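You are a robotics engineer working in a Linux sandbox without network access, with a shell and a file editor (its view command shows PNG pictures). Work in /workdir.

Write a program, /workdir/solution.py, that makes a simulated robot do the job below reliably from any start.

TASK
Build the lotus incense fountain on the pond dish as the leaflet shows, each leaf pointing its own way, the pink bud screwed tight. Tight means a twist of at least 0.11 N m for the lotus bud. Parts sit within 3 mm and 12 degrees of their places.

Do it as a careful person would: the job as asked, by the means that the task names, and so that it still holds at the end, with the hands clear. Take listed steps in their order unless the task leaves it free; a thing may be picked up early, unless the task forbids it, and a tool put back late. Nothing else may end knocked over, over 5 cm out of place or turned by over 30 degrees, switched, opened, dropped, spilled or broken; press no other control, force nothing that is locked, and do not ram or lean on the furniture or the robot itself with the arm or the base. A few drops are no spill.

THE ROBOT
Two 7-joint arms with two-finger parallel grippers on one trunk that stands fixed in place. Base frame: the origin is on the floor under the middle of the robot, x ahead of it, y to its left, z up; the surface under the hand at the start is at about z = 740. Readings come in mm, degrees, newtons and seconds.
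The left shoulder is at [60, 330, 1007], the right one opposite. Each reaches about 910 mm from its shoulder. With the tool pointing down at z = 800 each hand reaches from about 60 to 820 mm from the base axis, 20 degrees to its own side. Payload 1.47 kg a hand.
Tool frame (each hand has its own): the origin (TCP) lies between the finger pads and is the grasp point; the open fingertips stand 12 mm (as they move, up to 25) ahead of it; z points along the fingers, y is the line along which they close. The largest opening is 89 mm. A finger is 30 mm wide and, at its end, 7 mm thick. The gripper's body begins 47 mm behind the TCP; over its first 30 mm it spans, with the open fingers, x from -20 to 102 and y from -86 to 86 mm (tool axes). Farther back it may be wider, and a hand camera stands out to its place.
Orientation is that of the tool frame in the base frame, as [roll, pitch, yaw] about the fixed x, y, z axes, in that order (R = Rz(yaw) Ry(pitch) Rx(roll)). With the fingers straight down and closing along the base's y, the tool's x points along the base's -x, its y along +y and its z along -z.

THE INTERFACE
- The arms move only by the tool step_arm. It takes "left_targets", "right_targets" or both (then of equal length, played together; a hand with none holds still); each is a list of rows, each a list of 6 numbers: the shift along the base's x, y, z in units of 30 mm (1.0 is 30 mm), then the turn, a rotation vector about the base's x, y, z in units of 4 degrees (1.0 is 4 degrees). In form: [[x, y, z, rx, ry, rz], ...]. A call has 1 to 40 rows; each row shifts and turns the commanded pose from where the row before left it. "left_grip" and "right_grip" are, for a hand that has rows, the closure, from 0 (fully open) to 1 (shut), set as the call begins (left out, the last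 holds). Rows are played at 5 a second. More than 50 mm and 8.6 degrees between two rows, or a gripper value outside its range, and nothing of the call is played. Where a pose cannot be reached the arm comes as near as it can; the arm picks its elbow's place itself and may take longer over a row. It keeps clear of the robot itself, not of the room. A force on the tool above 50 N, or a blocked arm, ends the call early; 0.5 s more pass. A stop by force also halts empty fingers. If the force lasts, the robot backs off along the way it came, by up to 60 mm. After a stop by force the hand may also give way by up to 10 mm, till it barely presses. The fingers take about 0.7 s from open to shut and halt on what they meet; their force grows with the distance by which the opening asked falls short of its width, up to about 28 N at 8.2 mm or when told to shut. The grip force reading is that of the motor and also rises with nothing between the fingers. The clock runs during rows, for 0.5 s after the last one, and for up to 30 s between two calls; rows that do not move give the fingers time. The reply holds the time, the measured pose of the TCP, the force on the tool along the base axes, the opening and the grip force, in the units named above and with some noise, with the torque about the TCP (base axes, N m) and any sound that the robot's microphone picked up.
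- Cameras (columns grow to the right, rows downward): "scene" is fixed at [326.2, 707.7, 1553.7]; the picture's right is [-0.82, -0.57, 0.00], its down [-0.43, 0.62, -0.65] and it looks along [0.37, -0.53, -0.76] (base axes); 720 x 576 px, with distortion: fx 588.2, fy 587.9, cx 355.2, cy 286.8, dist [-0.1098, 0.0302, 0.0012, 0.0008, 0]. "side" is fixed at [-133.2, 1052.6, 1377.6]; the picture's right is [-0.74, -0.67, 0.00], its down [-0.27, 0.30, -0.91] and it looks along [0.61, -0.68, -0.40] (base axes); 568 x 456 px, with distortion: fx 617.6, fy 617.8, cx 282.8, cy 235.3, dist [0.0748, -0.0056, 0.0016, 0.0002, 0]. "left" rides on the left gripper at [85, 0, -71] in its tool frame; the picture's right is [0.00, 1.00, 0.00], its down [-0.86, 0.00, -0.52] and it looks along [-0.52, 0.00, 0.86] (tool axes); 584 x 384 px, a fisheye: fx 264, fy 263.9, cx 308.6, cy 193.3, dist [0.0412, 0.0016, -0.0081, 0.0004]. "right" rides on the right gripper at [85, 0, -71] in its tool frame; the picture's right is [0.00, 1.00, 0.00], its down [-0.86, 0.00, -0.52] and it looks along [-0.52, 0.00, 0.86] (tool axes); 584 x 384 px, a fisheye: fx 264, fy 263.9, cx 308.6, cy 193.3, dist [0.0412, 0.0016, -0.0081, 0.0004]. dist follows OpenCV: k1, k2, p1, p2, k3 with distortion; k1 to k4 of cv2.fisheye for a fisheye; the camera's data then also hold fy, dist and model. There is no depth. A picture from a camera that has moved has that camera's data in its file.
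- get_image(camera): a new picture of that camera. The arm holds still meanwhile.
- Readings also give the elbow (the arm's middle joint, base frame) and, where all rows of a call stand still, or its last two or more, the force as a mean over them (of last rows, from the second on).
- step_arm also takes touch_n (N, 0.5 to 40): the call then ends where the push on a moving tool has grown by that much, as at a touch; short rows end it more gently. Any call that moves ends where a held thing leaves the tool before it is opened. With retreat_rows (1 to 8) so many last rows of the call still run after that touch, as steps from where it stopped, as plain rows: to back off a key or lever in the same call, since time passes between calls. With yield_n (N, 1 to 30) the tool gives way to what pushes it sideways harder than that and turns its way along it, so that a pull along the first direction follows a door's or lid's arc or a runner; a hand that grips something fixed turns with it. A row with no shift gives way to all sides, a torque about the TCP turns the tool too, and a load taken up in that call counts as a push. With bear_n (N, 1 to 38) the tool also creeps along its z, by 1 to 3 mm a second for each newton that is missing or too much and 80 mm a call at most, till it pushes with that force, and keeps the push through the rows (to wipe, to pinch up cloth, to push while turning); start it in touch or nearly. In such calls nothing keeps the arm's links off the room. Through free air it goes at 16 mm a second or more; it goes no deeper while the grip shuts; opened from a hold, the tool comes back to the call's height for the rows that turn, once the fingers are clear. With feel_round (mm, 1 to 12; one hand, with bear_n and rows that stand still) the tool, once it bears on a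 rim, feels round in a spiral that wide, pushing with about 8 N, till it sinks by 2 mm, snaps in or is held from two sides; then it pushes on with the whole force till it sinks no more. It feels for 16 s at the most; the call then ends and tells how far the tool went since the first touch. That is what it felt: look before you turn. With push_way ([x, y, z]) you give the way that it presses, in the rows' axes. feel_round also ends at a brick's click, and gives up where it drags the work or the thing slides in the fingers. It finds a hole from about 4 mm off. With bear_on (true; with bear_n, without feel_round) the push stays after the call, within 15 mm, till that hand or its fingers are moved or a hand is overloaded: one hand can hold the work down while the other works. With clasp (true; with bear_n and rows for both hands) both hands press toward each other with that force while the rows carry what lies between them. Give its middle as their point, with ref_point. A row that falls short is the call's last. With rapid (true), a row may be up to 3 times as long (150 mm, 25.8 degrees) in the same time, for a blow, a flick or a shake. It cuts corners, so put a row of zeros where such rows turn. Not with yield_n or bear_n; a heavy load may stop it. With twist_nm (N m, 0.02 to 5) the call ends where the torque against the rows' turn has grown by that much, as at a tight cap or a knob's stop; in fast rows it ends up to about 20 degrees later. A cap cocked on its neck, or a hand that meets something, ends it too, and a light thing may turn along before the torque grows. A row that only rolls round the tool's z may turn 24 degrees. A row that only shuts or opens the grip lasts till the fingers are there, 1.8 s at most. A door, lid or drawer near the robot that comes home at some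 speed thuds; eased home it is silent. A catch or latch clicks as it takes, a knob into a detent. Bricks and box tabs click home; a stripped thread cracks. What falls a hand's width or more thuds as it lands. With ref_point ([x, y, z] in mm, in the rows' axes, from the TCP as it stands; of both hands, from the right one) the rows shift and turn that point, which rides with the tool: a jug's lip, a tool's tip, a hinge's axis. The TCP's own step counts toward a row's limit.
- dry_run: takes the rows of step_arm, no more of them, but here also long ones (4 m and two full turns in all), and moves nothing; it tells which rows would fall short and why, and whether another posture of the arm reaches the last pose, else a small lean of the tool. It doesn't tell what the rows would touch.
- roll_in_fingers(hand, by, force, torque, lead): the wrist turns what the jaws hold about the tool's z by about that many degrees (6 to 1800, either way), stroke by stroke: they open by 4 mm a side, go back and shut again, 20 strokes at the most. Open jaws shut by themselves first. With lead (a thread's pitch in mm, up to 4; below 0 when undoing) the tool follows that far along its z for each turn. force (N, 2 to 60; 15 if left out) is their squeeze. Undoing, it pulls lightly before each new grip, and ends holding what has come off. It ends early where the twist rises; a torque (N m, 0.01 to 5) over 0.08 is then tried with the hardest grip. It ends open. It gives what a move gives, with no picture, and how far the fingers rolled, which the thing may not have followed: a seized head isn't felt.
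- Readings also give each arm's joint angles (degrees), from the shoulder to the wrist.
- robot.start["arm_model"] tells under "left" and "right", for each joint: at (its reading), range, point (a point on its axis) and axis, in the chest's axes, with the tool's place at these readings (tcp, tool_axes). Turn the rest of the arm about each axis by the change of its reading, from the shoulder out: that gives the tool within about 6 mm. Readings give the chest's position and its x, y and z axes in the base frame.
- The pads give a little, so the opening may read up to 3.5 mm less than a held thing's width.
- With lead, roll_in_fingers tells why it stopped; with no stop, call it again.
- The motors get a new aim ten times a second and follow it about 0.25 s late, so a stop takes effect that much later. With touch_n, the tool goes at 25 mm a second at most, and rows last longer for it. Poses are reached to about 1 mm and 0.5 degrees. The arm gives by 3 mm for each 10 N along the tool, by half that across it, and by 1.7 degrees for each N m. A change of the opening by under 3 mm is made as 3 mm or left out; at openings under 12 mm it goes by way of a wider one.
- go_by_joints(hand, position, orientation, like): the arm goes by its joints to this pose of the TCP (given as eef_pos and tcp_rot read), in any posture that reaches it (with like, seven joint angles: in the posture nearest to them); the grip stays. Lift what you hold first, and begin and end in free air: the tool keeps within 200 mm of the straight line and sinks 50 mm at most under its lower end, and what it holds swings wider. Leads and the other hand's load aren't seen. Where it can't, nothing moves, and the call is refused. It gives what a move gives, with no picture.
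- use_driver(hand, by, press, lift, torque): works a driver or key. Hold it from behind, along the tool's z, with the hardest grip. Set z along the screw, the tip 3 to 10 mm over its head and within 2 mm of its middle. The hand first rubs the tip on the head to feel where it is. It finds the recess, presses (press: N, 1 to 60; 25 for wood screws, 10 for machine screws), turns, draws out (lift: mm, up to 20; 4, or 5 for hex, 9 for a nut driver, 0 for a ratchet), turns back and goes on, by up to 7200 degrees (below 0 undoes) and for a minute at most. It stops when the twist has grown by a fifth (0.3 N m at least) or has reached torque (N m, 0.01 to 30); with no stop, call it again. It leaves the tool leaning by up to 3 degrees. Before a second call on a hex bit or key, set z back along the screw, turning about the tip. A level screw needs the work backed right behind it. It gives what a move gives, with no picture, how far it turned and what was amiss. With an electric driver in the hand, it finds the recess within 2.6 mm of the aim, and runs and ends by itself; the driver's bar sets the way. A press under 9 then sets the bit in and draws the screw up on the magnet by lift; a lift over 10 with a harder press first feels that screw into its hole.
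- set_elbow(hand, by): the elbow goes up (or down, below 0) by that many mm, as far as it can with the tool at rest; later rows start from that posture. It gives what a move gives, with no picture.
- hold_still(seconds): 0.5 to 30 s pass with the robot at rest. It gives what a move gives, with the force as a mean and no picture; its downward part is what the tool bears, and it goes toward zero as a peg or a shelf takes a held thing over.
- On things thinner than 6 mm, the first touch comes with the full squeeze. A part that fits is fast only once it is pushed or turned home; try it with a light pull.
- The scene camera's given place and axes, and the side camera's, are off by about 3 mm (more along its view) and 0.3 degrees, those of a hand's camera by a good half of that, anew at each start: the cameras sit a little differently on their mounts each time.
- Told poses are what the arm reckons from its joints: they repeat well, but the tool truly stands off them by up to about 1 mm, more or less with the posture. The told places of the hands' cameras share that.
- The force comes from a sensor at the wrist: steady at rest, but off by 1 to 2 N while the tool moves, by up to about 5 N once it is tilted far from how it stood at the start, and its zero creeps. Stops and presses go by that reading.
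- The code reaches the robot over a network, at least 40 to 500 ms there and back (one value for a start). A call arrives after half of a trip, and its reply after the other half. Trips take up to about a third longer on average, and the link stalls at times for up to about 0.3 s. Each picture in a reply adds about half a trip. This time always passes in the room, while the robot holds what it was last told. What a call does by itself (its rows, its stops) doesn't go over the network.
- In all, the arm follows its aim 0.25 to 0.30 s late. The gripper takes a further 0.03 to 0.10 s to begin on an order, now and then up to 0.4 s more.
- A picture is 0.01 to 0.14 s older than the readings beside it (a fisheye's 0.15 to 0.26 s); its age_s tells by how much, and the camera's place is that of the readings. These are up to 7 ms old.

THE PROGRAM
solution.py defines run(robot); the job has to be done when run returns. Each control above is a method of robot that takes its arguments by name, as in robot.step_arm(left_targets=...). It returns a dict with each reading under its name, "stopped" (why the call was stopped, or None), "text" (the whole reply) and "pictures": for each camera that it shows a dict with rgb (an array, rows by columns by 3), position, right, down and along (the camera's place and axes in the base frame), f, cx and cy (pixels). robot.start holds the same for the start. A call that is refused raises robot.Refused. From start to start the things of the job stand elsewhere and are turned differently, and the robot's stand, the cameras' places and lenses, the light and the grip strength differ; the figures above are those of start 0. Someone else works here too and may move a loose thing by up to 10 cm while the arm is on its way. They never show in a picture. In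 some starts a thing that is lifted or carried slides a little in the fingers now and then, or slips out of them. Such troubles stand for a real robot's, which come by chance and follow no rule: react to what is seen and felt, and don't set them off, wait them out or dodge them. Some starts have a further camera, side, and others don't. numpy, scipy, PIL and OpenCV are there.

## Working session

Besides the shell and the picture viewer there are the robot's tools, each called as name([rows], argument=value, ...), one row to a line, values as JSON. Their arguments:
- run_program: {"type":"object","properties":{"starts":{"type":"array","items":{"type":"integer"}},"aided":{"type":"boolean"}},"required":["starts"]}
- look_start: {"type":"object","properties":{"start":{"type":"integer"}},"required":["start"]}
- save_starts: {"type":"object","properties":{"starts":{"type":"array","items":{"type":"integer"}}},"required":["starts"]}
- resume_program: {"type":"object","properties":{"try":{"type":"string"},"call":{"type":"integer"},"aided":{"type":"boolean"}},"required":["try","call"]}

Start 0 reads:
time: 0.0
left_eef_pos: [412.8, 209.9, 1089.6]
left_tcp_rot: [180.0, 0.1, -179.9]
left_force: [0.0, 0.0, 0.0]
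left_ft_torque: [0.0, 0.0, 0.0]
left_finger_gap: 88.8
left_grip_force: 0.1
left_joint angles: [85.4, -35.6, -47.6, 115.7, -25.5, 90.1, -136.2]
left_elbow: [86.9, 474.9, 1265.9]
right_eef_pos: [453.2, -93.4, 1019.8]
right_tcp_rot: [-180.0, 0.0, -180.0]
right_force: [0.0, 0.0, 0.0]
right_ft_torque: [0.0, 0.0, 0.0]
right_finger_gap: 88.8
right_grip_force: 0.0
right_joint angles: [25.4, -3.7, 5.4, 112.4, 0.4, 71.3, -149.3]
right_elbow: [87.9, -311.0, 1302.9]
chest position: [-0.0, -0.2, 1006.9]
chest axes: [[1.0, 0.0004, 0.0], [-0.0004, 1.0, 0.0], [0.0, 0.0, 1.0]]
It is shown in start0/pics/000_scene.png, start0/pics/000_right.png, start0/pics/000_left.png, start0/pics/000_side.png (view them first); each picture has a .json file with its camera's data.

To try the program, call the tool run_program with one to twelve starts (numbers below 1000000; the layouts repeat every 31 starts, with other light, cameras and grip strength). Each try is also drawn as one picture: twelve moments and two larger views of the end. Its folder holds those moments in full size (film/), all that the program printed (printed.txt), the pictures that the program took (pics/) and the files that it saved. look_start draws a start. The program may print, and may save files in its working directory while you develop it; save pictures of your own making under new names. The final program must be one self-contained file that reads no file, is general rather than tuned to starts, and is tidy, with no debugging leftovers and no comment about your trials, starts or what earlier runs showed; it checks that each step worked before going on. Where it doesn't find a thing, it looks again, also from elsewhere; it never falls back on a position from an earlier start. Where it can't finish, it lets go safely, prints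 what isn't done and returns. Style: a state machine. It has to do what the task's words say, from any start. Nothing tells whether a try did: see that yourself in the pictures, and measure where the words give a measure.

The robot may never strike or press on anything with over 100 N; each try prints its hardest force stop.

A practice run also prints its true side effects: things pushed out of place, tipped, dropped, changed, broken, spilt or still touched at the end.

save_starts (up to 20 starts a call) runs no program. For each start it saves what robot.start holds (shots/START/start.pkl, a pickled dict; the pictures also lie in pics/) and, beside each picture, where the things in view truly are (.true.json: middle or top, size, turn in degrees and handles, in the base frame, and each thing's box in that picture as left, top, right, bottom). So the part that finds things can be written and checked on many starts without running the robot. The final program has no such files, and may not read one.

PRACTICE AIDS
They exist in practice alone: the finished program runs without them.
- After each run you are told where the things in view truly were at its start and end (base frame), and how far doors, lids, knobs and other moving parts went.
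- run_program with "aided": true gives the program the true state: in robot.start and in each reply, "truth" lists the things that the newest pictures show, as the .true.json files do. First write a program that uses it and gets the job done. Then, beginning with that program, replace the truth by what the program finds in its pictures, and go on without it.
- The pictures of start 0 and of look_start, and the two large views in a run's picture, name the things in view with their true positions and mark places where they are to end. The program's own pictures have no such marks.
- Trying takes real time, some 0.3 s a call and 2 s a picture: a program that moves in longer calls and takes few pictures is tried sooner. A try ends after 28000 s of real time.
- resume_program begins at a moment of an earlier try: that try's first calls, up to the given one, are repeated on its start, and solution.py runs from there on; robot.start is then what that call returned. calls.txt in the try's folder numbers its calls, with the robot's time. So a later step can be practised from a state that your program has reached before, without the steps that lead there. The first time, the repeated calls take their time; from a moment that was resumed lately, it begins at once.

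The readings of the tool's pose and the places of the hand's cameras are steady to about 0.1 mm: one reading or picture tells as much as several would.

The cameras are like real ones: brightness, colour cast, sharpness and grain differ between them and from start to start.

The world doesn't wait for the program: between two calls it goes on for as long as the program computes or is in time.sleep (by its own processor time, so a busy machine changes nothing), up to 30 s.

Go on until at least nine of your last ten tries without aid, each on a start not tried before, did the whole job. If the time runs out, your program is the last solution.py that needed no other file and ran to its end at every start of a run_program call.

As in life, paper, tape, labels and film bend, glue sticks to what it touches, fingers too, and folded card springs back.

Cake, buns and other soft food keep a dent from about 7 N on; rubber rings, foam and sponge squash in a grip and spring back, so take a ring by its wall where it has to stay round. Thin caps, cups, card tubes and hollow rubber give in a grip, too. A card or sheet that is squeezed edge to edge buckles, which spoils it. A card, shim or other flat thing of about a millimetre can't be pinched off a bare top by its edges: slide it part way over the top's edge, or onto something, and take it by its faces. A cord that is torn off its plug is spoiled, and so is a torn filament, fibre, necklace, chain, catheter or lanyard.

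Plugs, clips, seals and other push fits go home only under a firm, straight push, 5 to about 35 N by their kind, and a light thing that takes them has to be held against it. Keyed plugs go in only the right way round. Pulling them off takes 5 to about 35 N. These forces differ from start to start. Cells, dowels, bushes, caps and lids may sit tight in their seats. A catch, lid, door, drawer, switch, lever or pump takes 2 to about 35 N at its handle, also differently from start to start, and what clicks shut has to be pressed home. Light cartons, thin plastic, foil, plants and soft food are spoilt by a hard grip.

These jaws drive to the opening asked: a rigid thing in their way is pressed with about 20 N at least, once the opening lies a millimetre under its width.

```bash
cd /workdir; ls -laR . | head -50; cat start0/pics/*.json; nproc; free -g
```

```text
.:
total 16
drwxr-xr-x  4 agent agent 4096 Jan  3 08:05 .
drwxr-xr-x 22 root  root  4096 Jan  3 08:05 ..
drwxr-xr-x  2 agent agent 4096 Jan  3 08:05 pics
drwxr-xr-x  3 agent agent 4096 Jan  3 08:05 start0

./pics:
total 8
drwxr-xr-x 2 agent agent 4096 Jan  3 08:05 .
drwxr-xr-x 4 agent agent 4096 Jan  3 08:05 ..

./start0:
total 12
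drwxr-xr-x 3 agent agent 4096 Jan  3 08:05 .
drwxr-xr-x 4 agent agent 4096 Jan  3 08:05 ..
drwxr-xr-x 2 agent agent 4096 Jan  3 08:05 pics

./start0/pics:
total 1396
drwxr-xr-x 2 agent agent   4096 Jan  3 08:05 .
drwxr-xr-x 3 agent agent   4096 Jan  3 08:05 ..
-rw-r--r-- 1 agent agent    267 Jan  1  1970 000_left.json
-rw-r--r-- 1 agent agent 269352 Jan  1  1970 000_left.png
-rw-r--r-- 1 agent agent    265 Jan  1  1970 000_right.json
-rw-r--r-- 1 agent agent 283643 Jan  1  1970 000_right.png
-rw-r--r-- 1 agent agent    274 Jan  1  1970 000_scene.json
-rw-r--r-- 1 agent agent 466176 Jan  1  1970 000_scene.png
-rw-r--r-- 1 agent agent    277 Jan  1  1970 000_side.json
-rw-r--r-- 1 agent agent 379439 Jan  1  1970 000_side.png
{"position": [327.2, 209.2, 1160.4], "right": [-0.0012, 1.0, 0.0008], "down": [0.8559, 0.0006, 0.517], "along": [0.517, 0.0013, -0.8559], "f": 264.0, "cx": 308.6, "cy": 193.3, "fy": 263.9, "dist": [0.0412, 0.0016, -0.0081, 0.0004], "model": "fisheye", "age_s": 0.216}{"position": [368.3, -93.6, 1090.7], "right": [0.0, 1.0, 0.001], "down": [0.8565, -0.0005, 0.5162], "along": [0.5162, 0.0008, -0.8565], "f": 264.0, "cx": 308.6, "cy": 193.3, "fy": 263.9, "dist": [0.0412, 0.0016, -0.0081, 0.0004], "model": "fisheye", "age_s": 0.229}{"position": [326.2, 707.7, 1553.7], "right": [-0.8205, -0.5716, 0.0], "down": [-0.4338, 0.6228, -0.6511], "along": [0.3722, -0.5343, -0.759], "f": 588.2, "cx": 355.2, "cy": 286.8, "fy": 587.9, "dist": [-0.1098, 0.0302, 0.0012, 0.0008, 0], "model": "radial", "age_s": 0.077}{"position": [-133.2, 1052.6, 1377.6], "right": [-0.7411, -0.6714, 0.0], "down": [-0.2717, 0.2999, -0.9145], "along": [0.6139, -0.6777, -0.4047], "f": 617.6, "cx": 282.8, "cy": 235.3, "fy": 617.8, "dist": [0.0748, -0.0056, 0.0016, 0.0002, 0], "model": "radial",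 "age_s": 0.068}2
               total        used        free      shared  buff/cache   available
Mem:               3           0           3           0           0           3
Swap:              0           0           0
```

View /workdir/start0/pics/000_scene.png

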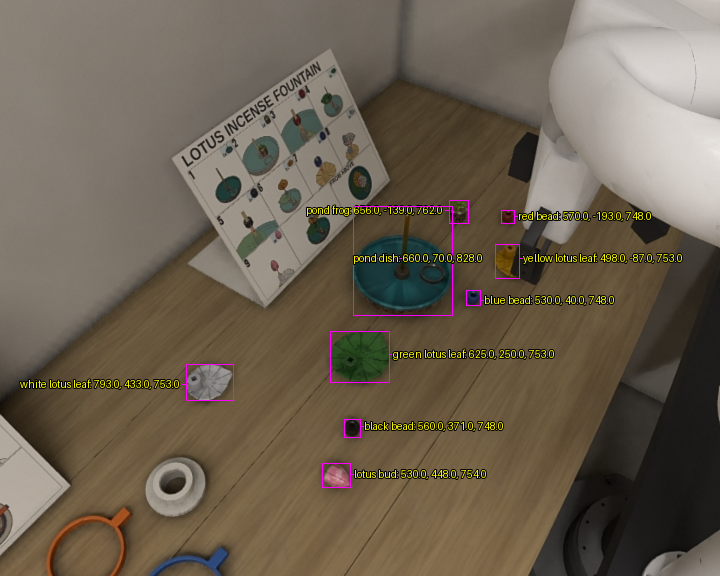

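View /workdir/start0/pics/000_right.png

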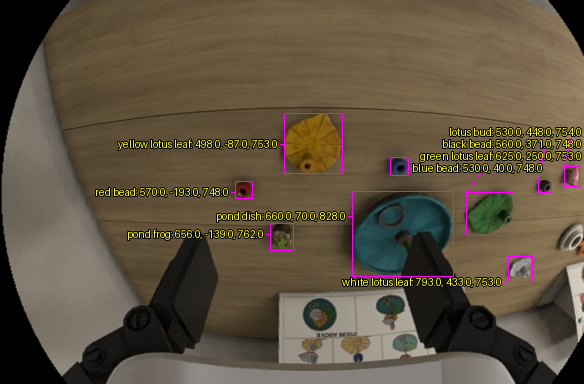

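View /workdir/start0/pics/000_left.png

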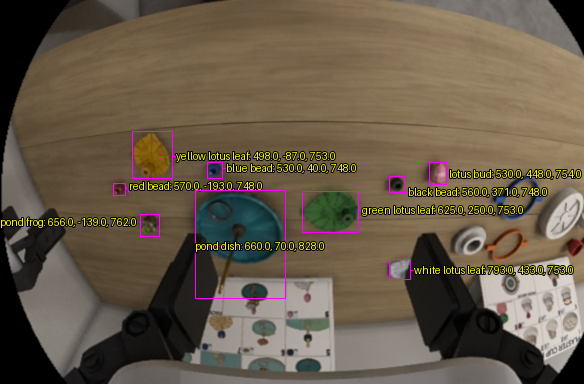

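View /workdir/start0/pics/000_side.png

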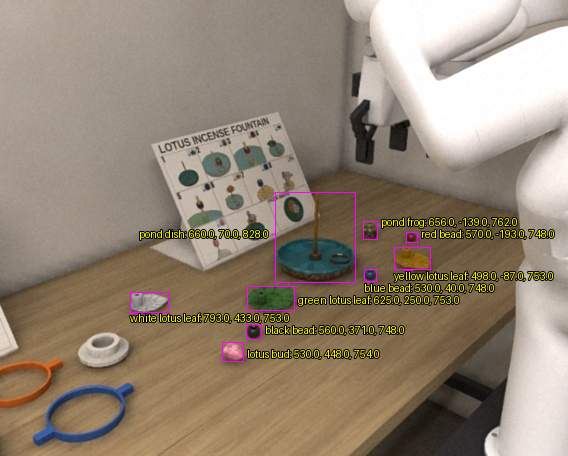

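save_starts(starts=[0,1,2,3,4,5,6,7,8,9,10,11,12,13,14,15,16,17,18,19])

```text
shots/0: start.pkl, pics/000_scene.true.json, pics/000_right.true.json, pics/000_left.true.json, pics/000_side.true.json
shots/1: start.pkl, pics/000_scene.true.json, pics/000_right.true.json, pics/000_left.true.json, pics/000_side.true.json
shots/2: start.pkl, pics/000_scene.true.json, pics/000_right.true.json, pics/000_left.true.json, pics/000_side.true.json
shots/3: start.pkl, pics/000_scene.true.json, pics/000_right.true.json, pics/000_left.true.json, pics/000_side.true.json
shots/4: start.pkl, pics/000_scene.true.json, pics/000_right.true.json, pics/000_left.true.json, pics/000_side.true.json
shots/5: start.pkl, pics/000_scene.true.json, pics/000_right.true.json, pics/000_left.true.json, pics/000_side.true.json
shots/6: start.pkl, pics/000_scene.true.json, pics/000_right.true.json, pics/000_left.true.json, pics/000_side.true.json
shots/7: start.pkl, pics/000_scene.true.json, pics/000_right.true.json, pics/000_left.true.json, pics/000_side.true.json
shots/8: start.pkl, pics/000_scene.true.json, pics/000_right.true.json, pics/000_left.true.json, pics/000_side.true.json
shots/9: start.pkl, pics/000_scene.true.json, pics/000_right.true.json, pics/000_left.true.json, pics/000_side.true.json
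shots/10: start.pkl, pics/000_scene.true.json, pics/000_right.true.json, pics/000_left.true.json, pics/000_side.true.json
shots/11: start.pkl, pics/000_scene.true.json, pics/000_right.true.json, pics/000_left.true.json, pics/000_side.true.json
shots/12: start.pkl, pics/000_scene.true.json, pics/000_right.true.json, pics/000_left.true.json, pics/000_side.true.json
shots/13: start.pkl, pics/000_scene.true.json, pics/000_right.true.json, pics/000_left.true.json, pics/000_side.true.json
shots/14: start.pkl, pics/000_scene.true.json, pics/000_right.true.json, pics/000_left.true.json, pics/000_side.true.json
shots/15: start.pkl, pics/000_scene.true.json, pics/000_right.true.json, pics/000_left.true.json, pics/000_side.true.json
shots/16: start.pkl, pics/000_scene.true.json, pics/000_right.true.json, pics/000_left.true.json, pics/000_side.true.json
shots/17: start.pkl, pics/000_scene.true.json, pics/000_right.true.json, pics/000_left.true.json, pics/000_side.true.json
shots/18: start.pkl, pics/000_scene.true.json, pics/000_right.true.json, pics/000_left.true.json, pics/000_side.true.json
shots/19: start.pkl, pics/000_scene.true.json, pics/000_right.true.json, pics/000_left.true.json, pics/000_side.true.json
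```

```bash
cd /workdir; ls -R shots/0; cat shots/0/pics/*scene.true.json
```

```text
shots/0:
pics
start.pkl

shots/0/pics:
000_left.json
000_left.png
000_left.true.json
000_right.json
000_right.png
000_right.true.json
000_scene.json
000_scene.png
000_scene.true.json
000_side.json
000_side.png
000_side.true.json
{"time_s": 0.0, "things": [{"name": "pond frog", "centre": [656.0, -139.0, 762.0], "size": [34.0, 34.0, 44.0], "yaw": -107.0, "tilt": 0, "foot_top_z": [740.0, 784.0], "box": [449, 200, 468, 223]}, {"name": "red bead", "centre": [570.0, -193.0, 748.0], "size": [25.0, 24.0, 17.0], "yaw": 84.0, "tilt": 0, "foot_top_z": [740.0, 757.0], "box": [501, 210, 514, 223]}, {"name": "green lotus leaf", "centre": [625.0, 250.0, 753.0], "size": [108.0, 96.0, 27.0], "yaw": -91.0, "tilt": 0, "foot_top_z": [740.0, 767.0], "box": [330, 331, 389, 382]}, {"name": "black bead", "centre": [560.0, 371.0, 748.0], "size": [25.0, 24.0, 17.0], "yaw": -82.0, "tilt": 0, "foot_top_z": [740.0, 757.0], "box": [344, 419, 360, 437]}, {"name": "yellow lotus leaf", "centre": [498.0, -87.0, 753.0], "size": [90.0, 80.0, 27.0], "yaw": 162.0, "tilt": 0, "foot_top_z": [740.0, 767.0], "box": [495, 244, 519, 278]}, {"name": "blue bead", "centre": [530.0, 40.0, 748.0], "size": [25.0, 24.0, 17.0], "yaw": -171.0, "tilt": 0, "foot_top_z": [740.0, 757.0], "box": [466, 290, 480, 305]}, {"name": "white lotus leaf", "centre": [793.0, 433.0, 753.0], "size": [74.0, 66.0, 27.0], "yaw": -120.0, "tilt": 0, "foot_top_z": [740.0, 767.0], "box": [186, 364, 233, 400]}, {"name": "lotus bud", "centre": [530.0, 448.0, 754.0], "size": [29.0, 29.0, 38.0], "yaw": 1.0, "tilt": 89, "foot_top_z": [740.0, 769.0], "box": [322, 463, 350, 487]}, {"name": "pond dish", "centre": [660.0, 70.0, 828.0], "size": [183.0, 183.0, 177.0], "yaw":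 -90.0, "tilt": 0, "foot_top_z": [740.0, 917.0], "box": [353, 206, 452, 315]}]}
```

save_starts(starts=[20,21,22,23,24,25,26,27,28,29,30])

```text
shots/20: start.pkl, pics/000_scene.true.json, pics/000_right.true.json, pics/000_left.true.json, pics/000_side.true.json
shots/21: start.pkl, pics/000_scene.true.json, pics/000_right.true.json, pics/000_left.true.json, pics/000_side.true.json
shots/22: start.pkl, pics/000_scene.true.json, pics/000_right.true.json, pics/000_left.true.json, pics/000_side.true.json
shots/23: start.pkl, pics/000_scene.true.json, pics/000_right.true.json, pics/000_left.true.json, pics/000_side.true.json
shots/24: start.pkl, pics/000_scene.true.json, pics/000_right.true.json, pics/000_left.true.json, pics/000_side.true.json
shots/25: start.pkl, pics/000_scene.true.json, pics/000_right.true.json, pics/000_left.true.json, pics/000_side.true.json
shots/26: start.pkl, pics/000_scene.true.json, pics/000_right.true.json, pics/000_left.true.json, pics/000_side.true.json
shots/27: start.pkl, pics/000_scene.true.json, pics/000_right.true.json, pics/000_left.true.json, pics/000_side.true.json
shots/28: start.pkl, pics/000_scene.true.json, pics/000_right.true.json, pics/000_left.true.json, pics/000_side.true.json
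shots/29: start.pkl, pics/000_scene.true.json, pics/000_right.true.json, pics/000_left.true.json, pics/000_side.true.json
shots/30: start.pkl, pics/000_scene.true.json, pics/000_right.true.json, pics/000_left.true.json, pics/000_side.true.json
```

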